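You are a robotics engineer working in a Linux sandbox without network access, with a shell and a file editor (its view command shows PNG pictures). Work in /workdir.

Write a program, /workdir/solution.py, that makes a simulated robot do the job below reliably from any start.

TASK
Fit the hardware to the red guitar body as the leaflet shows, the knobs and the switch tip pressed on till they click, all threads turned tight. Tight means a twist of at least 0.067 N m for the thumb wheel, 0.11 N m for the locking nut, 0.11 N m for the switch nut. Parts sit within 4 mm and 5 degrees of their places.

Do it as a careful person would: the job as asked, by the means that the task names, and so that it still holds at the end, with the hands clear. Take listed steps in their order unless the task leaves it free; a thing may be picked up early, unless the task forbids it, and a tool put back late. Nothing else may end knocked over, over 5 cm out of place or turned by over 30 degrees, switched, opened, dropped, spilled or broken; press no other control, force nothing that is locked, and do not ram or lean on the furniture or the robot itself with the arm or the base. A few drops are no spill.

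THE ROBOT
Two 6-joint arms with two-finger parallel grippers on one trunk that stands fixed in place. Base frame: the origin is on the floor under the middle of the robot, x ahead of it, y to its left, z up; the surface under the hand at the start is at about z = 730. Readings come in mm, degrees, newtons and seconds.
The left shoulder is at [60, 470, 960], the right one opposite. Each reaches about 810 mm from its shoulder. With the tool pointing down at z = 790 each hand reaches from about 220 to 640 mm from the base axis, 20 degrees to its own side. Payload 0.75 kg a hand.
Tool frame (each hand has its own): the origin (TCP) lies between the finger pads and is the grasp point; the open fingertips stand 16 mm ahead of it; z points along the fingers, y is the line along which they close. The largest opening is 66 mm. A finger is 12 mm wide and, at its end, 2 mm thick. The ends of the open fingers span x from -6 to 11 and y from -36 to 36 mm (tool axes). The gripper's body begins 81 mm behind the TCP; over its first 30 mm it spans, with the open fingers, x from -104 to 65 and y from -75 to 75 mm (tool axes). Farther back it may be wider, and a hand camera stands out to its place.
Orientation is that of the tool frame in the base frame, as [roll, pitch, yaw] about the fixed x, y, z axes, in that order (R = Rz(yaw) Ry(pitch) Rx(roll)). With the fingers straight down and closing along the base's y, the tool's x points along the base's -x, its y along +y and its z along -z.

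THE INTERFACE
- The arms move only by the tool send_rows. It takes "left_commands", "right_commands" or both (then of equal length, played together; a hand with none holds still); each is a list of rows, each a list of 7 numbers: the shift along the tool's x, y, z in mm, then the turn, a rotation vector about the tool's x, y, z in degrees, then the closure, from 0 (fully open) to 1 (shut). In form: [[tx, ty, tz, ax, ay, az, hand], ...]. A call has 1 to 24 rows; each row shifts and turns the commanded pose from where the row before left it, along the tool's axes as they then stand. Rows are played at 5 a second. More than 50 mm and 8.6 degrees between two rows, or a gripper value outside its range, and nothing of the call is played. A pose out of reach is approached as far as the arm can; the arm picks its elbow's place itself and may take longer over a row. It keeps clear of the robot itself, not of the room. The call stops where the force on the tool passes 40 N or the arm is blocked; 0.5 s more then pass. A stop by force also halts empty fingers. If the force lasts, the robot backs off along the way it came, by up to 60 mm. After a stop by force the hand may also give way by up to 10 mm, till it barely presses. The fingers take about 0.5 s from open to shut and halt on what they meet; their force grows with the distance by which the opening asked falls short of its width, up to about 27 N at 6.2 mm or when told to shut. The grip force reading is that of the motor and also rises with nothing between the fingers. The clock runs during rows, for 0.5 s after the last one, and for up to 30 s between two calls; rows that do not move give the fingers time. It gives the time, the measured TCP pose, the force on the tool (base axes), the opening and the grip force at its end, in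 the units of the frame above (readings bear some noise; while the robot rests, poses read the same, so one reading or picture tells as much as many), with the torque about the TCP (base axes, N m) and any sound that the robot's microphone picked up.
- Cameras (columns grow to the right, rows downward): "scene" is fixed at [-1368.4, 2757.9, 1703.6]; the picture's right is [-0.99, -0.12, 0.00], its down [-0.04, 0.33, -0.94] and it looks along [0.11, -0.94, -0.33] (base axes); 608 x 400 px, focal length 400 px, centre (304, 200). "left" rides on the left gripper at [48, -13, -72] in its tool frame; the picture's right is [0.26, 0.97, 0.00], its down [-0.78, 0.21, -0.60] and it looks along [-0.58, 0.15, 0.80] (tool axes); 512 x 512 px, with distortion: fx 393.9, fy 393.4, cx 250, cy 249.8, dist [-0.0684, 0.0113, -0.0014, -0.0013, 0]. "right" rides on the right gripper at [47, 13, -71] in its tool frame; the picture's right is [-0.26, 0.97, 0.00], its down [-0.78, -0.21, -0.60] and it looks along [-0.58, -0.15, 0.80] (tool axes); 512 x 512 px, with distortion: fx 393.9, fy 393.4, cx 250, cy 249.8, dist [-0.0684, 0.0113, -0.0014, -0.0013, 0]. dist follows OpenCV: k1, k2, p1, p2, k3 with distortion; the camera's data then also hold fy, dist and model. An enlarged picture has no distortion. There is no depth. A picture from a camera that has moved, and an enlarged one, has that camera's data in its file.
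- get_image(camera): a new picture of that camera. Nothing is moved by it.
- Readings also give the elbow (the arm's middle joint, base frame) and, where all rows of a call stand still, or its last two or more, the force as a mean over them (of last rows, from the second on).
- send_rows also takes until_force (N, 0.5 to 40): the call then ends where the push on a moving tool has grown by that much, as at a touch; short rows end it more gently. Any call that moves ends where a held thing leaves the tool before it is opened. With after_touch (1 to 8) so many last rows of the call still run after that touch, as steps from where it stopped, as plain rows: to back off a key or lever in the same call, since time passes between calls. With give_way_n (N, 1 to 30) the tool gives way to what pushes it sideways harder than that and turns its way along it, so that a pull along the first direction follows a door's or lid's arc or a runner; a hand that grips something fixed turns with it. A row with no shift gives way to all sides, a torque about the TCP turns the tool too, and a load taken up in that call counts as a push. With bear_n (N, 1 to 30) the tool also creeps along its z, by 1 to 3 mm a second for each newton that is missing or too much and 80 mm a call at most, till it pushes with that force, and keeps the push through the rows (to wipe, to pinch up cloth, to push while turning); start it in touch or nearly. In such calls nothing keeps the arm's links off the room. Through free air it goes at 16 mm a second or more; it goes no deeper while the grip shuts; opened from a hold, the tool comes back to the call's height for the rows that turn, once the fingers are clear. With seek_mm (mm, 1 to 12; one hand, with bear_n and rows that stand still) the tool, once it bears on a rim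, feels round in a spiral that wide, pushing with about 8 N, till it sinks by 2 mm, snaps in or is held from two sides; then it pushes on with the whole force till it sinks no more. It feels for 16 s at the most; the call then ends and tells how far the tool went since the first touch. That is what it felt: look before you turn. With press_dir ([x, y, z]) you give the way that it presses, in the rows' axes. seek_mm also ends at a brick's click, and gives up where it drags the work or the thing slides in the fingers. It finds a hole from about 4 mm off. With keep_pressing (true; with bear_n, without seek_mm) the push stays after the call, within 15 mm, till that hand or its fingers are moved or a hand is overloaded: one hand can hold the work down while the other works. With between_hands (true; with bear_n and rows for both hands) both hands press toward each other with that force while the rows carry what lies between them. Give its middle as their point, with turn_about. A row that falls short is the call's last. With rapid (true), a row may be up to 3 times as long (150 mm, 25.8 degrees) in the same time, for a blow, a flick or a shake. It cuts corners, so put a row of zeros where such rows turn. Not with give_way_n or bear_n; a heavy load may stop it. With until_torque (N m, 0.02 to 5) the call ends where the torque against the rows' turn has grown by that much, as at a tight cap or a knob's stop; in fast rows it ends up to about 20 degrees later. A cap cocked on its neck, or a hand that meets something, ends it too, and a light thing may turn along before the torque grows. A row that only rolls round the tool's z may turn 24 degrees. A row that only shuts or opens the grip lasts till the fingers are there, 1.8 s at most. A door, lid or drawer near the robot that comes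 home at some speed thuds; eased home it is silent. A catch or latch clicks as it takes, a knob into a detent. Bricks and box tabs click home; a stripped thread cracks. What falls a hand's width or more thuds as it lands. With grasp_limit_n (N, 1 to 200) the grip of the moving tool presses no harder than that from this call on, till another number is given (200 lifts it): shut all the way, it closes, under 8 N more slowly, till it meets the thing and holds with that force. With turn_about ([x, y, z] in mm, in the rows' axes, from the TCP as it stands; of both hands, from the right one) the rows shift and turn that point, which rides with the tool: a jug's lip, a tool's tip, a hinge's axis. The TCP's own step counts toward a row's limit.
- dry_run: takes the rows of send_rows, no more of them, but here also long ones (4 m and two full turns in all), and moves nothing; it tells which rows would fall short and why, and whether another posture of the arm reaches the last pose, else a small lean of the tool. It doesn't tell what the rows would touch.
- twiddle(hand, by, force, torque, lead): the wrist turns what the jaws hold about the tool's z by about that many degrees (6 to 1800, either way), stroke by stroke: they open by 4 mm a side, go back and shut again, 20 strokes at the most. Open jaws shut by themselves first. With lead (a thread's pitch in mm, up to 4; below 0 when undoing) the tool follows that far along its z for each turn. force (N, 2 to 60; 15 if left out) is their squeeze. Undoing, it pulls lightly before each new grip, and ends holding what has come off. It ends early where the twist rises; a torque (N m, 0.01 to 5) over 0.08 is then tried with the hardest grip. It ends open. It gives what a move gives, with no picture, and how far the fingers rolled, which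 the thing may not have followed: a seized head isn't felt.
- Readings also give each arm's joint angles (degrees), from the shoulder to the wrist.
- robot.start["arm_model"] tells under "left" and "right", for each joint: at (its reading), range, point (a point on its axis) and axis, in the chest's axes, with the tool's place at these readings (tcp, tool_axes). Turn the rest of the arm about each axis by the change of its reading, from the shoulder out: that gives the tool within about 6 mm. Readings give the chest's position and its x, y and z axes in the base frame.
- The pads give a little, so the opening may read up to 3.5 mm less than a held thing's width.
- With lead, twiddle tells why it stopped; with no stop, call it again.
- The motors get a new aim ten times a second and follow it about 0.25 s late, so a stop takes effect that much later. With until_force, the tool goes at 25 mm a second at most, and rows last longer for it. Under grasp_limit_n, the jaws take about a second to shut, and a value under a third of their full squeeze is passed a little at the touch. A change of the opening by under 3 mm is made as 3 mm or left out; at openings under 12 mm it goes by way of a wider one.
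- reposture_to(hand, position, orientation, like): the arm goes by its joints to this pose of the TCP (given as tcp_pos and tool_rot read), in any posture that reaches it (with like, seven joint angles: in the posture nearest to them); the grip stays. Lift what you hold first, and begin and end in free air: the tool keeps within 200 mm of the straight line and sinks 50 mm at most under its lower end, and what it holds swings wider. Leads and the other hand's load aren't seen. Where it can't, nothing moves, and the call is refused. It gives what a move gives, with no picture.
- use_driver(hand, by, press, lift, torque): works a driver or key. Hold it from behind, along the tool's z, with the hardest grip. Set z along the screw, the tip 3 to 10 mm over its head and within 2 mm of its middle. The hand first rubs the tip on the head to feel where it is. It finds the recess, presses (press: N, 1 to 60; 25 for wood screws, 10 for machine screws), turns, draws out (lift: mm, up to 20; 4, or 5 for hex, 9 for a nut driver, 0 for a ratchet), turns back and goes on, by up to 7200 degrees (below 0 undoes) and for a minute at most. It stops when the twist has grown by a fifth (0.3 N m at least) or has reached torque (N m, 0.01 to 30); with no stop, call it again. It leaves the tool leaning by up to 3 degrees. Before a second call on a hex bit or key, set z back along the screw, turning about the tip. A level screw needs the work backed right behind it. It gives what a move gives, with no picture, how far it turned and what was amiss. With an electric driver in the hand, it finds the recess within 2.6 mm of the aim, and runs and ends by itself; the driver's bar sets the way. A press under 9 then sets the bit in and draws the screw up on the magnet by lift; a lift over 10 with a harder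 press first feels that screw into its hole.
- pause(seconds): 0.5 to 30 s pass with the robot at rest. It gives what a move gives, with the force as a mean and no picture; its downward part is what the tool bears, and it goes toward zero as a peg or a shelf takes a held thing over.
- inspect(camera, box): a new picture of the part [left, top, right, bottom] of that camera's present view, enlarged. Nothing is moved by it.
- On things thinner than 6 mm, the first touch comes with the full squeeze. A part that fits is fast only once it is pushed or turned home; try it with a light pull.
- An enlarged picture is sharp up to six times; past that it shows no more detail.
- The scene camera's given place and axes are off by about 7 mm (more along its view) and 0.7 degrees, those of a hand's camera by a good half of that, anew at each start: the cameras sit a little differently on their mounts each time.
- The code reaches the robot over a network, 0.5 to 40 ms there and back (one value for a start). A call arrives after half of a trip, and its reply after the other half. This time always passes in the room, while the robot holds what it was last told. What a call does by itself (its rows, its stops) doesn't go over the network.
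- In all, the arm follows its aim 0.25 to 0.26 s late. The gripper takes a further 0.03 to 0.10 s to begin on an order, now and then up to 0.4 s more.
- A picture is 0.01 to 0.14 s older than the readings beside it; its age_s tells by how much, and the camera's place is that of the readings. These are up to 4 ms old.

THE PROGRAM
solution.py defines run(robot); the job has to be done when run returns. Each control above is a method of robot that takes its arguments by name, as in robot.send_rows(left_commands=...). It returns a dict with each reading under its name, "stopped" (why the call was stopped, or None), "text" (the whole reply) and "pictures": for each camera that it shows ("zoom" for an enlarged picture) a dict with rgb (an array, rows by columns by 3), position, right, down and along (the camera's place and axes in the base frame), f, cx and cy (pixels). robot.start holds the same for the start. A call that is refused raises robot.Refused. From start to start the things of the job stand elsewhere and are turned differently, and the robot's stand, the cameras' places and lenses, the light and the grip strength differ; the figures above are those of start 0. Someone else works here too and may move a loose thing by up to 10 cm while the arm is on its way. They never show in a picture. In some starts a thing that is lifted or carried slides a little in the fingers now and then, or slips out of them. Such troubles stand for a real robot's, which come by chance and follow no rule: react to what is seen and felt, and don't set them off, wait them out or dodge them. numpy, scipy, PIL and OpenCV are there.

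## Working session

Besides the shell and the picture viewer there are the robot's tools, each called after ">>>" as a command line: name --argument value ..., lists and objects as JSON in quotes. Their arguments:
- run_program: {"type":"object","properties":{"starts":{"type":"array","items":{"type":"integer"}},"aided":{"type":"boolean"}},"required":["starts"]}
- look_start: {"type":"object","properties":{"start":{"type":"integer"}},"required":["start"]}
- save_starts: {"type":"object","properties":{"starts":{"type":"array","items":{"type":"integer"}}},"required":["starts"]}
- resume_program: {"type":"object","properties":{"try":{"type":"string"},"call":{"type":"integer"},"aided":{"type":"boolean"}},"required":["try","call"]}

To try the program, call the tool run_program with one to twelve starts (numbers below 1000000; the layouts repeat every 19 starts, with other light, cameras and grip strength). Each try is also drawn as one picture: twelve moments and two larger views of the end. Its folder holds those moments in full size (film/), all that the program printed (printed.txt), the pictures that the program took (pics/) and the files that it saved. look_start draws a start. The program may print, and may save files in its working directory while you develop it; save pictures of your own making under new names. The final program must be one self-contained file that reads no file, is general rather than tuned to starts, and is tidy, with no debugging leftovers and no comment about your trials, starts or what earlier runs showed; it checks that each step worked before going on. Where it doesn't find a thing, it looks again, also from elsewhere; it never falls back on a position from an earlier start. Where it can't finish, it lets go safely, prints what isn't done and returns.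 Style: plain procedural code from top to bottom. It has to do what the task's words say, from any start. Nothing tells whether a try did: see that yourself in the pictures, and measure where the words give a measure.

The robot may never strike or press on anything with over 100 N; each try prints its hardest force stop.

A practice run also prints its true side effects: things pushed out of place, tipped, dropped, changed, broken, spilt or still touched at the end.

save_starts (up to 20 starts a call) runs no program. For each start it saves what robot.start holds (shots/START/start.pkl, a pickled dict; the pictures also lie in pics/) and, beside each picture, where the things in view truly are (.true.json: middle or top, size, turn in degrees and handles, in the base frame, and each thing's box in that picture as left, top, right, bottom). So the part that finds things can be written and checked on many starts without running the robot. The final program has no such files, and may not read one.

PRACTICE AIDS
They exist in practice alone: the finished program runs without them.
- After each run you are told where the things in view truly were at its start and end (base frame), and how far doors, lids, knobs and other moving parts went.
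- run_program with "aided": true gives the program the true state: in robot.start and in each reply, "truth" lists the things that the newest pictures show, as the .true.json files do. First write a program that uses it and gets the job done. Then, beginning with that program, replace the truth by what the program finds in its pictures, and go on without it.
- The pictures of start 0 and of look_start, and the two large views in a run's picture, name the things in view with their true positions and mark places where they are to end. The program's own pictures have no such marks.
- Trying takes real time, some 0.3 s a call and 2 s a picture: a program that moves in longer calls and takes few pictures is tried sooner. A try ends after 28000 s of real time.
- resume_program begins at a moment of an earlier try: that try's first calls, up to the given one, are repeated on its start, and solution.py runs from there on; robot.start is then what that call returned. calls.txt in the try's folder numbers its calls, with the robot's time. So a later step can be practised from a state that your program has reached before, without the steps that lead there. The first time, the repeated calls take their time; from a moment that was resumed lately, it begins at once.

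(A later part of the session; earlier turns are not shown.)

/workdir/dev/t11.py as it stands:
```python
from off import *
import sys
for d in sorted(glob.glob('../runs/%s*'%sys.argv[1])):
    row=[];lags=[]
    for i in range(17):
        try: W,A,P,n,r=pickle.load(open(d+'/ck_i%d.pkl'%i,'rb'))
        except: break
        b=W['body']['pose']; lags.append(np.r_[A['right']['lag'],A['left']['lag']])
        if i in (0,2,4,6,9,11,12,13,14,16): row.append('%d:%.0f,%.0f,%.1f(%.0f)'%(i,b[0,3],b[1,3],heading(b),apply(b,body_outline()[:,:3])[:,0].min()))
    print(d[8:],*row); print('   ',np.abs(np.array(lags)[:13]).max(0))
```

```bash
cd /workdir/dev; for s in 19 12 27 14; do echo == $s; awk '/checkpoint i0/{exit}1' ../runs/053_start$s/dev.txt | grep -A1 "^= find_again\|^= survey body" | grep -v "^=\|^--" | cut -c1-70 | tr '\n' ' ' | sed 's/  */ /g'; echo; done; python3 t11.py 053 | cut -c1-220; grep -m1 "^!" ../runs/053_start35/dev.txt | cut -c1-400
```

```text
== 19
 [564.45 9.83 778.9 ] 0.4 [-0.1 -0.17] 2 [482.81 4.82 779.07] -8.4 [-0.11 -0.16] 3 [433.58 -12.08 778.96] 4.7 [-0.05 -0.06] 4 [395.22 -27.49 778.99] 12.9 [-1.24 -0.13] 5 [361.57 -50.04 778.14] 9.4 [-1.07 -0.16] 6 [361.39 -50.84 778.34] 9.5 [-1.23 -0.17] 6 
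== 12
 [559.96 7.63 778.23] -0.1 [ 0.17 -0.11] 2 [559.48 7.82 779.11] -0.1 [ 0.14 -0.17] 3 [479.46 1.87 779.26] -8.1 [ 0.05 -0.15] 4 [437.19 -11.38 779.12] 2.8 [ 0.24 -0.23] 5 [401.85 -26.87 779.98] 10.7 [ 0.16 -0.25] 6 [362.19 -47.3 779.27] 9.2 [-0.93 -0.23] 7 [360.71 -48.57 778.59] 9.3 [-0.86 -0.01] 7 
== 27
 [559.05 8.02 778.31] 0.1 [-0.01 -0.01] 2 [467.51 -5.82 778.04] -4.1 [0.08 0.01] 3 [428.77 -17.01 778.5 ] 7.9 [-0. -0.05] 4 [392.75 -31.12 778.51] 6.0 [-1.29 0. ] 5 [361.31 -49.82 777.66] 10.6 [-1.07 0.02] 6 [359.95 -50.97 777.82] 10.7 [-1.08 0.09] 6 
== 14
 [557.18 -3.88 777.84] -0.8 [ 0.17 -0.19] 2 [477.54 -10.23 779.1 ] -5.4 [ 0.08 -0.45] 3 [477.63 -10.18 779.72] -5.5 [ 0.03 -0.45] 4 [477.24 -9.88 779.64] -5.5 [ 0.03 -0.52] 5 [435.99 -24.2 779.42] 4.2 [ 0.09 -0.55] 6 [398.85 -29.27 780.35] 14.9 [-0. -0.47] 7 [362.41 -47.53 779.86] 10.7 [-1.06 -0.57] 8 [361.47 -48.63 778.02] 10.9 [-1.03 -0.2 ] 8 
053_start12 0:361,-49,9.3(192) 2:359,-50,9.5(191) 4:359,-50,9.7(191)
    [0.19 0.39 0.76 0.25 0.24 0.72 0.38 0.81 0.96 0.77 0.52 0.52]
053_start14 0:361,-49,10.9(191) 2:360,-50,11.0(190)
    [0.16 0.46 0.26 0.24 0.17 0.65 0.2  0.17 0.5  0.5  0.37 0.42]
053_start18 0:360,-51,8.0(193) 2:360,-52,8.1(193) 4:360,-51,8.0(193) 6:357,-53,8.9(188) 9:357,-54,9.0(188) 11:357,-54,9.0(189) 12:356,-54,8.6(188) 13:356,-53,8.8(188) 14:356,-53,8.8(188) 16:356,-54,8.8(188)
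    [0.21 0.41 0.58 0.81 0.32 1.26 0.65 0.33 0.52 0.86 0.58 1.77]
053_start19 0:361,-51,9.5(193) 2:361,-51,9.4(193) 4:361,-51,9.6(192)
    [0.24 0.48 0.72 0.27 0.59 0.72 0.45 0.63 0.54 0.87 0.55 0.79]
053_start20 0:362,-50,15.9(187) 2:357,-55,16.6(182) 4:357,-55,16.6(182)
    [0.18 0.38 0.54 0.6  0.17 0.56 0.31 0.29 0.76 0.63 0.82 0.73]
053_start23 0:363,-49,12.8(191) 2:362,-50,12.9(190) 4:362,-49,12.9(190) 6:360,-51,13.5(187) 9:360,-51,13.6(187) 11:360,-51,13.6(188) 12:360,-52,13.6(187) 13:359,-51,13.7(187) 14:359,-52,13.6(187) 16:360,-52,13.6(187)
    [0.29 0.68 1.15 0.67 1.35 1.31 0.32 0.63 1.07 0.94 1.   0.6 ]
053_start24 0:359,-48,11.9(188) 2:359,-49,11.9(188) 4:359,-49,12.0(188) 6:357,-50,12.8(185) 9:357,-50,12.7(185) 11:357,-50,12.9(185) 12:357,-50,12.8(185) 13:356,-51,12.7(184) 14:356,-51,12.6(184) 16:356,-51,12.6(184)
    [0.43 0.34 0.39 0.71 0.5  0.81 0.19 0.38 0.68 0.71 0.99 0.44]
053_start26 0:363,-50,15.3(188) 2:360,-52,15.7(185) 4:360,-52,15.7(185) 6:358,-53,16.4(182) 9:358,-53,16.2(182) 11:357,-54,16.4(182) 12:357,-54,16.2(182) 13:357,-54,16.1(182) 14:357,-53,16.2(182) 16:357,-53,16.2(182)
    [0.41 0.69 1.09 0.78 0.91 1.82 0.41 0.65 0.82 0.57 0.55 0.65]
053_start27 0:360,-51,10.7(190) 2:359,-51,10.8(189) 4:360,-51,10.8(190)
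    [0.36 0.52 0.9  0.23 0.39 1.26 0.08 0.25 0.46 0.32 0.27 0.22]
053_start28 0:363,-49,14.0(190) 2:363,-50,14.0(190) 4:363,-50,14.1(190) 6:360,-51,15.0(186) 9:359,-52,14.8(185) 11:359,-52,15.0(185) 12:359,-52,14.9(185) 13:359,-52,15.0(185) 14:359,-52,14.9(185) 16:359,-51,15.0(185)
    [0.36 0.89 0.43 0.82 0.31 1.16 0.39 0.89 1.31 0.6  1.31 0.8 ]
053_start32 0:364,-50,15.5(189) 2:363,-51,15.5(188) 4:363,-51,15.6(189) 6:361,-52,16.2(185) 9:360,-53,16.2(184) 11:360,-53,16.4(184) 12:360,-53,16.3(184) 13:360,-51,16.2(185) 14:360,-51,16.1(185) 16:360,-51,16.1(185)
    [0.48 0.41 0.9  0.49 0.75 1.39 0.42 0.23 0.8  0.66 1.02 0.62]
053_start35 0:359,-50,9.6(191) 2:359,-50,9.6(190) 4:359,-50,9.9(190) 6:357,-50,10.2(188) 9:357,-51,10.2(188) 11:357,-51,10.1(188) 12:357,-50,10.1(187) 13:357,-50,10.1(187) 14:357,-50,10.1(188) 16:357,-50,10.0(188)
    [0.7  0.41 0.66 0.74 0.49 1.85 0.11 0.3  0.38 0.73 0.58 0.42]
!1 4s   l [289.1, 329.7, 938.5] F[0.5, -0.7, 3.7] Mz-0.04 o66.0/0.0  {'head pan, tilt': [0.9, 41.5]}
```

```bash
cd /workdir/dev; ls; wc -l src/*.py; cat summ.py
```

```text
ba.py
base0.py
build.sh
dist.npy
e1.py
e2.py
e3.py
e4.py
e5.py
e6.py
e7.py
ed.py
fba.py
gba.pkl
gba.py
gba2.pkl
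gtop.png
kin.py
layouts.pkl
mkck.py
mont.py
nba.py
o1.py
o10.py
o11.py
o12.py
o13.py
o14.py
o15.py
o16.py
o17.py
o18.py
o2.py
o3.py
o4.py
o5.py
o6.py
o7.py
o8.py
o9.py
off.py
outline0.npy
outline1.npy
seg.sh
src
src_0
src_1
summ.py
t1.py
t10.py
t11.py
t12.py
t13.py
t14.py
t15.py
t16.py
t17.py
t18.py
t19.py
t2.py
t20.py
t21.py
t22.py
t23.py
t24.py
t3.py
t4.py
t5.py
t6.py
t7.py
t8.py
t9.py
vis0.py
x0.py
x1.py
x10.py
x11.py
x12.py
x13.py
x13b.py
x14.py
x15.py
x16.py
x16b.py
x17.py
x17b.py
x2.py
x20.py
x21.py
x22.py
x23.py
x24.py
x25.py
x3.py
x4.py
x5.py
x6.py
x7.py
x8.py
x9.py
xc.py
  307 src/a_core.py
  211 src/b_models.py
  355 src/c_arm.py
   67 src/d_find.py
   91 src/e_body.py
  231 src/f_pick.py
  234 src/g_fit.py
   84 src/h_job.py
   78 src/z_dev.py
 1658 total
import sys,glob,re
short={'thumb wheel':'whl','bridge':'brg','tailpiece':'tail','locking nut':'lnut','open-coil pickup':'opu','covered pickup':'cpu','switch washer':'wsh','pickup ring':'ring','switch nut':'snut','volume knob':'vol','tone knob':'tone','switch tip':'tip'}
for d in sorted(glob.glob('../runs/%s*'%sys.argv[1])):
    out=[]; ev=[]; i=0
    for l in open(d+'/dev.txt'):
        if l.startswith('== checkpoint i'): i=int(l.split()[2][1:])
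        if l.startswith('!'):
            n=l.split()[0][1:]
            t='F' if 'passed its limit' in l else 'B' if 'blocked' in l else 'SLIP' if 'left the tool' in l else 'R' if 'out of reach' in l else None
            m=re.search(r"'heard': '([^']*)'",l)
            if m and m.group(1)!='snap': t=(t or '')+'<'+m.group(1)+'>'
            if t is None and not m: t='?'
            if t: ev.append(t+n)
        m=re.match(r'= (\w+) (.*?) ?-> (\w+) calls (\d+)-(\d+)',l)
        if m:
            f,a,r,c0,c1=m.groups()
            if f=='install':
                if ev or r!='True': out.append('%d:%s%s[%s]'%(i,short[a],'' if r=='True' else ' FAIL',' '.join(ev[:16])+(' +%d'%(len(ev)-16) if len(ev)>16 else '')))
                ev=[]
            elif f=='draw_body_near' and r=='True':
                if ev: out.append('prep[%s]'%' '.join(ev))
                ev=[]
            elif r=='False' or (f=='find_again' and 'checkpoint' and i>0) or f=='press_from_above' or (f=='find_part' and i not in (2,3,6,7)): ev.append('%s%s%s'%({'find_again':'again','press_from_above':'press','find_part':'find'}.get(f,f),'-' if r=='False' else '+',c1))
    print(d[8:],' '.join(out),ev or '')
```

```bash
cd /workdir/dev; cat src/f_pick.py
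```

```text
# ------------------------------------------------------------------ finding and picking parts

def is_round(part):
    length, width, _ = KINDS[part["kind"]]["size"]
    return length == width


def part_pieces(part):
    """The corners of the convex pieces that make up the part."""
    kind = KINDS[part["kind"]]
    x, y, z = kind["size"]
    if is_round(part):
        return [np.vstack([circle(0, 0, height, x / 2, ANY, 12)[:, :3] for height in (0, z)])]
    box = np.array([(i / 2, j / 2, k) for i in (-1, 1) for j in (-1, 1) for k in (0, 1)])
    if "window" not in kind:
        return [box * [x, y, z]]
    corners = np.vstack([box * [x, y, z], box * [*kind["window"], z]])
    return [corners[side * corners[:, axis] > 0] for axis in (0, 1) for side in (-1, 1)]


def behind_held(view):
    """The view without the part that the hand holds."""
    view = {**view, "mask": view["mask"].copy()}
    part = ARMS[view["hand"]]["holds"]
    for corners in part_pieces(part) if part else ():
        cover(view, apply(view["tool"] @ part["in_tool"], corners))
    return view


def colour_agrees(view, part, pose):
    """Tells a gold knob from a black one."""
    kind = KINDS[part["kind"]]
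    if "gold" not in kind:
        return True
    top = apply(pose, circle(0, 0, kind["size"][2], 7, ANY)[:, :3])
    red, _, blue = np.median(sample(view["image"], project(view, view["camera"], top[None]))[0], 0)
    return (red - blue > 45 or red > 190) == kind["gold"]


def fit_part(view, part, guesses, spread):
    """The best fit of the part's edges from any of the guesses, and the share of them that match."""
    fits = [fit(view, KINDS[part["kind"]]["edges"], guess, spread, (9, 7, 5, 3, 2, 2)) for guess in guesses]
    best = max(fits, key=lambda found: found["share"] * found["count"])
    return best["pose"], best["share"] * (best["count"] > 12)


def spot_lying(view, part, reach):
    """Finds the part near where it was last seen.  Its height is changed only where the picture asks for it."""
    guesses, turn = [part["pose"]], 0.1 if is_round(part) else 3
    if reach:
        rows = KINDS[part["kind"]]["edges"](apply(inv(part["pose"]), view["camera"][:3, 3]))
        guesses += [pose for _, pose in scan(view, rows, part["pose"], reach, [0] if is_round(part) else range(-6, 7, 2), 1.0, 2)]
    pose, share = fit_part(view, part, guesses, [0.1, 0.1, turn, 3, 3, 0.01])
    other, other_share = fit_part(view, part, guesses, [turn / 3, turn / 3, turn, 3, 3, 3])
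    if other_share > share + (0.15 if is_round(part) else 0.05):
        pose, share = other, other_share
    if share < 0.55:
        return False
    part["pose"] = levelled(pose, pose[2, 3])
    return True


def support(point):
    """The height of what lies under a point."""
    body = WORLD["body"]["pose"]
    x, y, _ = apply(inv(body), [*point[:2], BODY_Z])
    if cv2.pointPolygonTest(np.float32(BODY_OUTLINE), (x, y), False) > 0:
        return apply(body, [x, y, 0])[2]
    on_board = (np.abs(apply(inv(WORLD["board"]["pose"]), [*point[:2], BOARD_Z])[:2]) < BOARD_HALF).all()
    return BOARD_Z if on_board else BENCH_Z


def whereabouts(part):
    return WORLD["board"]["pose"] @ level(*part["slot"]) if part["slot"] else part["pose"]


def search(view, part, point, reach):
    """Looks for the part on its holder, on its place and lying round a point; tells whether it was found."""
    kind, best = KINDS[part["kind"]], None
    others = [place_of(other, 0) if other["fitted"] else whereabouts(other) for other in PARTS
              if other is not part and (other["fitted"] or other["slot"])]
    guesses = [(place_of(part, kind["rest"]), None, 4, 0.15)]
    if part["holder"]:
        guesses.append((WORLD["board"]["pose"] @ level(*part["holder"]), part["holder"], 1, 0.08))
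    for z in {round(support(point + r * unit(a)), -1) for r in (0, reach / 2, reach) for a in range(0, 360, 30)}:
        around = level(*point[:2], z)
        rows = kind["edges"](apply(inv(around), view["camera"][:3, 3]))
        for _, guess in scan(view, rows, around, reach, [0] if is_round(part) else range(-88, 91, 4), 1.5, 6):
            height = support(guess[:3, 3])
            if abs(height - z) < 6 and all(norm((other - guess)[:2, 3]) > 8 for other in others):
                guesses.append((levelled(guess, height), None, 1, 0))
    for guess, slot, doubt, bonus in guesses:
        spread = [0.3, 0.3, 0.1, 3, 3, doubt] if is_round(part) else [0.3 * doubt, doubt, 3, 3, 3, doubt]
        found = fit(view, kind["edges"], guess, spread, (7, 5, 3, 2, 2))
        as_guessed = norm(difference(guess, found["pose"])[3:] / [1, 1, doubt]) < 2.5
        share = found["share"] + bonus * as_guessed
        if (found["count"] > 0.7 * len(rows) and share > (best[0] if best else 0.8)
                and colour_agrees(view, part, found["pose"])):
            best = share, found["pose"], slot if as_guessed else None
    if best:
        part["pose"], part["slot"] = levelled(best[1], best[1][2, 3]), best[2]
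    return best is not None


def find_part(part):
    """Looks for a part round the place where it was last known to be, from one side after another."""
    last = whereabouts(part)[:3, 3]
    hand = "left" if last[1] > 100 else "right"
    yaw = outward(hand, last)
    park(OTHER[hand])
    ARMS[hand]["opening"] = FULL_OPENING
    for swing, ahead, aside in ((0, 0, 0), (40, 0, 70), (-40, 0, -70), (15, 90, 0), (-15, -90, 0)):
        point = last + ahead * unit(yaw) + aside * unit(yaw + 90)
        point[2] = support(point)
        lean = np.interp(norm(point[:2] - SHOULDER[hand]), [480, 680], [0, 25])
        travel(hand, viewpoint(hand, point, 300, yaw + swing, lean))
        if search(look(hand), part, point, 150):
            return True
    return False


def grasp_pose(part, yaw, lean, along):
    """The tool pose that has the part between the pads; a long part far away is taken by its near half."""
    kind = KINDS[part["kind"]]
    pad = 1.3 if "twist" in kind else 3.0
    grip = kind["grip"] if part["slot"] else max(kind["grip"], 0.3 if kind["size"][2] > 4 else -0.7)
    middle = (max(grip, 0) + kind["size"][2]) / 2
    slant = np.radians(lean)
    depth = FINGER_END - (middle - grip - (8.3 - pad) * np.sin(slant)) / np.cos(slant)
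    along = 0 if is_round(part) else along - 1.5 * max(lean - 25, 0)
    return pointing(apply(part["pose"], [along, 0, middle]), yaw, lean, depth) @ level(-pad, 0, 0)


def obstacles(part):
    """Points on all that is known to stand higher than what the part lies on."""
    eye = np.array([0, 0, 500.0])
    points = [apply(WORLD["body"]["pose"], body_edges(eye)[:, :3]), *part["felt"],
              apply(WORLD["board"]["pose"], rectangle(*BOARD_HALF, 0, ANY, 6)[:, :3])]
    for other in PARTS:
        if other["holder"] and other["holder"][2]:
            x, y, z = other["holder"]
            stub = circle(0, 0, z + 4, 4, ANY) if is_round(other) else rectangle(34, 18, z + 4, ANY)
            points.append(apply(WORLD["board"]["pose"] @ level(x, y, 0), stub[:, :3]))
        if other is not part and (other["fitted"] or other["seen"]):
            pose = place_of(other, KINDS[other["kind"]]["home"]) if other["fitted"] else whereabouts(other)
            x, y, z = KINDS[other["kind"]]["size"]
            top = circle(0, 0, z, x / 2, ANY) if is_round(other) else rectangle(x / 2, y / 2, z, ANY)
            points.append(apply(pose, top[:, :3]))
    points = np.vstack(points)
    return points[points[:, 2] > part["pose"][2, 3] + 2]


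def plan_grasp(hand, part):
    """Yaw, lean, shift along the part and opening with which the hand reaches it and keeps clear of its neighbours."""
    things, width, plans = obstacles(part), KINDS[part["kind"]]["size"][1], []
    cramped = is_round(part) and part["pose"][0, 3] < 245
    for change in range(-80, 81, 20):
        yaw = facing(hand, part["pose"][:3, 3]) + change if is_round(part) else heading(part["pose"])
        lean, along = 0, change / 4
        while lean < 45 and stretch(hand, grasp_pose(part, yaw, lean, along)) > np.interp(lean, [18, 35], [572, 594]):
            lean += 1
        pose = grasp_pose(part, yaw, lean, along)
        x, y, z = apply(inv(pose), things).T
        up = FINGER_END - z
        for room in (22, 14, 8):
            opening = min(width + room, FULL_OPENING)
            gaps = np.max([-up, -1.6 - 0.36 * up - x, x - 8.3 - 0.2 * up,
                           width / 2 - np.abs(y), np.abs(y) - opening / 2 - 2 - 0.44 * up], axis=0)
            merit = gaps.min(initial=3) - (0.2 if cramped else 0.02) * abs(change) + 0.06 * room - 0.04 * lean
            plans.append((merit - past_wall(pose), yaw, lean, along, opening))
    return max(plans)[1:]


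def check_hold(view, part):
    """Tells whether the part is between the fingers, and notes where the picture shows it."""
    if ARMS[view["hand"]]["holds"] is not part:
        return False
    guess = view["tool"] @ part["in_tool"]
    swivel = KINDS[part["kind"]].get("swivel", 0.5 if is_round(part) else 3)
    loose = [0.3, 2 * swivel, 0.1, 4, 1, 3]
    pose, share = fit_part(view, part, [guess], [0.3, swivel, 0.1 if is_round(part) else 1, 3, 1, 0.1])
    if share < (0.6 if is_round(part) else 0.75):
        slid = fit_part(view, part, [guess @ level(x, 0, z) for x in (0, -4, 4) for z in (0, -4, 4)], loose)
        pose, share = slid if slid[1] > share + 0.12 else (pose, share)
    elif abs(difference(guess, pose)[3]) > 1.2:
        pose, share = fit_part(view, part, [pose], loose)
    if share > 0.6:
        part["in_tool"] = inv(view["tool"]) @ pose
    return True


def take_hold(hand, part, squeeze=200):
    """Shuts the fingers on the part where it lies; tells whether they have it."""
    arm = ARMS[hand]
    yaw, lean, along, arm["opening"] = plan_grasp(hand, part)
    part["pose"] = level(*part["pose"][:3, 3], yaw)
    travel(hand, within_reach(hand, raised(grasp_pose(part, yaw, lean, along), 50)))
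    for height, reach in ((7, 14), (0, 0), (None, 0)):
        view = look(hand)
        board_stands = not (part["slot"] and reach) or refit(view, "board")
        if reach:
            part["pose"] = level(*whereabouts(part)[:3, 3], yaw)
        if not board_stands or not spot_lying(view, part, reach):
            rise(hand, 45)
            return False
        if height is not None:
            goal = raised(grasp_pose(part, heading(part["pose"]), lean, along), height)
            if not settle(hand, goal, 3.0 if height else 0.9) and (tool_pose(hand) - goal)[2, 3] > 2.5:
                tips = [(3.3, side * (arm["opening"] / 2 + 1), FINGER_END) for side in (-1, 1)]
                part["felt"].append(apply(tool_pose(hand), tips))
                rise(hand, 45)
                return False
    ease(hand, 0.4)
    set_opening(hand, 0, grasp_limit_n=squeeze)
    part["in_tool"] = inv(tool_pose(hand)) @ part["pose"]
    part["in_tool"][1, 3] = 0
    if not gripping(hand, part):
        let_go(hand, part)
        return False
    part["slot"], arm["holds"] = None, part
    return True


def pick(hand, part):
    """Takes the part up from where it lies; tells whether the hand has it."""
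    if not take_hold(hand, part):
        return False
    rise(hand, 35)
    return check_hold(look(hand), part)
```

```bash
cd /workdir/dev; cat src/g_fit.py src/h_job.py
```

```text
# ------------------------------------------------------------------ setting parts down

def place_of(part, height):
    return WORLD["body"]["pose"] @ raised(part["place"], height)


def carrying(hand, part, pose):
    """The tool pose that has the held part at the pose; a round part may face any way."""
    if is_round(part):
        pose = pose @ level(0, 0, 0, facing(hand, pose[:3, 3]) - heading(pose))
    return pose @ inv(part["in_tool"])


def held_height(hand, part):
    return (inv(WORLD["body"]["pose"]) @ tool_pose(hand) @ part["in_tool"])[2, 3]


def push_down(hand, depth, force=6.0):
    """Goes down in short steps until the tool is held up or has come that far."""
    arm, start = ARMS[hand], tool_pose(hand)[2, 3]
    free, sent = WORLD["reply"][hand + "_wrist_force"][2], 0.0
    while True:
        step = min(2.5, max(depth - (start - tool_pose(hand)[2, 3]), 1.0))
        sent += step
        done = play({hand: line(arm["aim"], raised(arm["aim"], -step), 1.3)})
        gone, push = start - tool_pose(hand)[2, 3], WORLD["reply"][hand + "_wrist_force"][2] - free
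        if not done or gone > depth - 0.5 or push > force or sent - gone > 9:
            return gone


def let_go(hand, part):
    kind = KINDS[part["kind"]]
    ease(hand)
    ARMS[hand]["holds"] = None
    set_opening(hand, kind["size"][1] + kind.get("room", 12), grasp_limit_n=200)
    rise(hand, 45)


def sees_body(hand):
    """Takes a close look past the held part; if that doesn't show the body, the other hand seeks it."""
    view = look(hand)
    check_hold(view, ARMS[hand]["holds"])
    if refit(view, "body"):
        return True
    find_again(OTHER[hand], "body")
    park(OTHER[hand])
    return False


def put_down(hand, part, turn):
    """Lays the held part on the body's tail, turned so far from the body's x; tells whether it lies there."""
    def over(height):
        return carrying(hand, part, WORLD["body"]["pose"] @ level(*TAIL, height, turn))

    for _ in range(2):
        travel(hand, within_reach(hand, over(35)))
        if not ARMS[hand]["holds"] or sees_body(hand):
            break
    if ARMS[hand]["holds"]:
        travel(hand, over(6))
        push_down(hand, held_height(hand, part) + 0.5, 4)
    if not ARMS[hand]["holds"]:
        return False
    pose = tool_pose(hand) @ part["in_tool"]
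    part["pose"] = levelled(pose, support(pose[:3, 3]))
    let_go(hand, part)
    return True


def fetch(part):
    """Tells whether the right hand has got the part.  What lies beyond its reach, the left hand lays on the body's tail."""
    hand = "right" if part["pose"][1, 3] < -100 or plan_grasp("right", part)[1] < 25 else "left"
    slanting = plan_grasp(hand, part)[1] > 15
    park(OTHER[hand])
    if pick(hand, part):
        if hand == "right":
            return True
        part["seen"] = put_down(hand, part, -60 if slanting else 45)
    elif part["slot"]:
        find_again("right", "board")
    return False


def gone_down(hand, part):
    """Tells whether the held part is on its seat; it may have slid off beside it, or caught at one end and tipped."""
    kind, view = KINDS[part["kind"]], look(hand)
    check_hold(view, part)
    seat_pose, pose = place_of(part, kind["rest"]), view["tool"] @ part["in_tool"]
    x, y, z = (inv(seat_pose) @ pose)[:3, 3]
    if is_round(part):
        return z < (kind["entry"] - kind["rest"]) / 2 and np.hypot(x, y) < 3.5
    return z < 3 and abs(difference(seat_pose, pose)[1]) < 3.5


def seat(hand, part):
    """Sets the held part on its place; tells whether it has gone down as far as it should."""
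    kind, arm, WORLD["clicks"] = KINDS[part["kind"]], ARMS[hand], 0
    travel(hand, within_reach(hand, carrying(hand, part, place_of(part, kind["entry"] + 60))))
    if arm["holds"]:
        sees_body(hand)
    for along, across in ((0, 0), (0, 0), (1, 0), (-1, 0), (0, 1), (0, -1), (2, 0), (-2, 0)):
        if not arm["holds"]:
            return False
        travel(hand, within_reach(hand, carrying(hand, part, place_of(part, kind["entry"] + 28))))
        view = look(hand)
        if not check_hold(view, part):
            return False
        refit(view, "body")
        offset = spin([0, 0, outward(hand, view["tool"][:3, 3])]) @ [0.9 * along, 0.9 * across, 0]
        lower(hand, shifted(carrying(hand, part, place_of(part, kind["entry"] + 8)), offset))
        settle(hand, shifted(carrying(hand, part, place_of(part, kind["entry"] + 3)), offset), 0.6)
        if not arm["holds"]:
            return False
        push_down(hand, held_height(hand, part) - kind["rest"] + kind.get("beyond", 3))
        if arm["holds"] and gone_down(hand, part):
            return True
        rise(hand, 25)
    return False


# ------------------------------------------------------------------ making parts fast

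def regrip(hand, part, height, angle, pad):
    """Lets go of a threaded part, turns the wrist back to the angle and takes hold again."""
    kind = KINDS[part["kind"]]
    ease(hand)
    set_opening(hand, kind["size"][1] + 11)
    roll(hand, angle - read_joints(hand)[5])
    goal = place_of(part, height + kind["grip"])
    goal = goal @ level(0, 0, 0, heading(inv(goal) @ tool_pose(hand))) @ frame(np.diag([1, -1, -1]), [-pad, 0, FINGER_END])
    if (np.abs(difference(goal, tool_pose(hand))) > [3, 3, 3, 1.8, 2.5, 1.8]).any():
        settle(hand, goal, 1.1)
        ease(hand)
    set_opening(hand, 0, grasp_limit_n=kind["squeeze"])


def run_down(hand, part):
    """Turns the held part down its thread; tells whether it has come to the stop."""
    kind, turned, stalls = KINDS[part["kind"]], 0.0, 0
    if tool_pose(hand)[2, 2] > -0.995:
        regrip(hand, part, kind["rest"], read_joints(hand)[5], 1.0)
    while turned < kind["run"] + 900 and gripping(hand, part):
        start = read_joints(hand)[5]
        fast = np.clip(kind["run"] - 100 - turned, 0, 150 - start)
        free = (fast < 1 or roll(hand, fast, until_torque=0.1)) and roll(hand, 150 - start - fast, 9, until_torque=0.04)
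        turned += max(read_joints(hand)[5] - start, 30)
        stalls = 0 if free or read_joints(hand)[5] - start > 90 else stalls + 1
        if not free and (turned > kind["run"] - 100 or stalls > 3):
            return True
        regrip(hand, part, np.interp(turned, [0, kind["run"]], [kind["rest"], kind["home"]]), -150, 1.0)
    return False


def pull_tight(hand, part):
    """Turns on until the twist asked for is felt, then a little more, so that it stays."""
    kind = KINDS[part["kind"]]
    for _ in range(8):
        regrip(hand, part, kind["home"], -25, 2.5)
        felt = not roll(hand, 50, 3, until_torque=kind["twist"])
        if felt:
            break
    for _ in range(kind["strokes"]):
        regrip(hand, part, kind["home"], -25, 2.5)
        roll(hand, 40, 5)
    return felt


def bear_down(hand, force, depth):
    """Pushes harder and harder, until a click, that force or that depth.

    Each joint is given just its share of a push straight down: a push from the side would jam the part.
    """
    start = tool_pose(hand)[2, 3]
    for push in np.minimum(np.arange(11, force + 10, 3), force):
        if WORLD["clicks"] or start - tool_pose(hand)[2, 3] > depth:
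            return
        reply, aim = WORLD["reply"], ARMS[hand]["aim"]
        excess = np.r_[reply[hand + "_moment"], np.degrees(np.subtract(reply[hand + "_wrist_force"], [0, 0, push])) / 1000]
        turn = chain(hand, read_joints(hand))[1].T @ excess / STIFFNESS
        if not play({hand: [chain(hand, joints_for(hand, aim) + np.clip(turn, -0.5, 0.5))[0]]}):
            return


def press_from_above(hand, part):
    kind = KINDS[part["kind"]]
    top = place_of(part, kind["rest"] + kind["size"][2] + 4)[:3, 3]
    pose = pointing(top, facing(hand, top), 0, FINGER_END) @ level(-3.3, 0, 0)
    ARMS[hand]["opening"] = 0
    travel(hand, raised(pose, 10))
    settle(hand, pose, 0.8)
    bear_down(hand, 33, kind["rest"] - kind["home"] + 7)
    ease(hand)
    rise(hand, 40)


def fasten(hand, part):
    """Screws or presses the seated part home and lets go; tells whether that was felt or heard."""
    kind, fast = KINDS[part["kind"]], True
    ARMS[hand]["holds"] = None
    if "twist" in kind:
        fast = run_down(hand, part) and pull_tight(hand, part)
    if "clicks" in kind:
        bear_down(hand, 24, held_height(hand, part) - kind["home"] + 2.5)
    let_go(hand, part)
    if "clicks" in kind:
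        for _ in range(2):
            if not WORLD["clicks"]:
                press_from_above(hand, part)
        fast = WORLD["clicks"] > 0
    return fast


def in_place(hand, part):
    """Tells whether a picture shows the part at home, and notes where a part with play has come to lie."""
    kind = KINDS[part["kind"]]
    ARMS[hand]["opening"] = FULL_OPENING
    for swing, distance in ((0, 170), (45, 190), (-45, 190), (0, 230)):
        point = place_of(part, kind["home"] + kind["size"][2] / 2)[:3, 3]
        travel(hand, viewpoint(hand, point, distance, outward(hand, point) + swing - 10))
        view = look(hand)
        refit(view, "body")
        home = place_of(part, kind["home"])
        pose, share = fit_part(view, part, [home], [1.5, 1.5, 2, 2, 2, 3])
        if share > 0.55 and (np.abs(difference(home, pose)) < [4, 4, 4, 2.5, 2.5, 3.2]).all():
            pose, share = fit_part(view, part, [home], [0.1, 0.1, 2, 2, 2, 0.1])
            if share > 0.55 and "play" in kind:
                step = np.clip(difference(home, pose), -kind["play"], kind["play"]) * [0, 0, 1, 1, 1, 0]
                for other in PARTS:
                    if other["spot"] == part["spot"]:
                        other["place"] = nudge(other["place"], step)
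            return True
    return False


# ------------------------------------------------------------------ the job

def begin(robot):
    """Sets up what is known at the start; the poses only tell where to look first."""
    start = robot.start
    WORLD.clear()
    WORLD.update(robot=robot, reply=start, chest=np.array(start["chest position"], float),
                 sightings=[], stands=[], clicks=0)
    for name, edges, pose in (("body", body_edges, level(550, 0, BODY_Z)), ("board", board_edges, level(520, -425, BOARD_Z))):
        WORLD[name] = {"edges": edges, "pose": pose, "z": pose[2, 3], "tilt": 0.15, "stand": None}
    PARTS[:] = [{"kind": kind, "spot": spot, "place": level(*spot, 0), "holder": slot, "slot": slot,
                 "pose": level(440 if "pickup" in kind else 640, 300, BENCH_Z),
                 "seen": slot is not None, "fitted": False, "felt": []}
                for kind, spot, slot in STEPS]
    for hand in HANDS:
        picture = start["pictures"][hand]
        axes = Rotation.from_matrix(np.array([picture["right"], picture["down"], picture["along"]]).T).as_matrix()
        ARMS[hand] = {"model": start["arm_model"][hand], "errors": np.zeros(len(ERROR_SPREAD)),
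                      "mount": inv(read_pose(hand)) @ frame(axes, picture["position"]),
                      "aim": read_pose(hand), "lag": np.zeros(6), "opening": FULL_OPENING, "holds": None}


def prepare():
    """Calibrates the cameras and the arms, and draws the body within reach; tells whether all that worked."""
    if not (all(calibrate_camera(hand) for hand in HANDS)
            and all(survey(name, name) or survey(name, name) for name in ("board", "body")) and draw_body_near()):
        return False
    survey("body", "body near")
    return True


def install(part):
    """Fetches, seats and fastens one part; tells whether it is fast in its place.

    After any mishap it looks where the part is and goes on from there.
    """
    kind, tried = KINDS[part["kind"]], False
    for _ in range(14):
        if not part["seen"] and not find_part(part):
            return False
        part["pose"], part["seen"] = whereabouts(part), False
        x, y, z = (inv(place_of(part, 0)) @ part["pose"])[:3, 3]
        if "twist" in kind and np.hypot(x, y) < 3 and z < (kind["entry"] + kind["rest"]) / 2:
            seated = take_hold("right", part, kind["squeeze"])
            if seated:
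                push_down("right", 3)
        else:
            seated, tried = fetch(part) and seat("right", part), False
        if seated:
            if fasten("right", part) and ("clicks" in kind or in_place("right", part) or tried):
                return True
            part["pose"], part["seen"], tried = place_of(part, kind["rest"]), "clicks" in kind, True
        elif ARMS["right"]["holds"]:
            part["seen"] = put_down("right", part, 45)
    return False


def finish():
    for hand in HANDS:
        if ARMS[hand]["holds"]:
            put_down(hand, ARMS[hand]["holds"], 45)
        ARMS[hand]["opening"] = FULL_OPENING
        park(hand)


def run(robot):
    begin(robot)
    try:
        if prepare():
            for part in PARTS:
                part["fitted"] = install(part)
                if not part["fitted"]:
                    break
        else:
            print("The body and the parts board could not be found and brought within reach.")
    except robot.Refused as refusal:
        print("A move was refused:", refusal)
        for hand in HANDS:
            forget_aim(hand)
    finish()
    missing = [part["kind"] for part in PARTS if not part["fitted"]]
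    print("Not done: " + ", ".join(missing) if missing else "All parts are fitted.")
```

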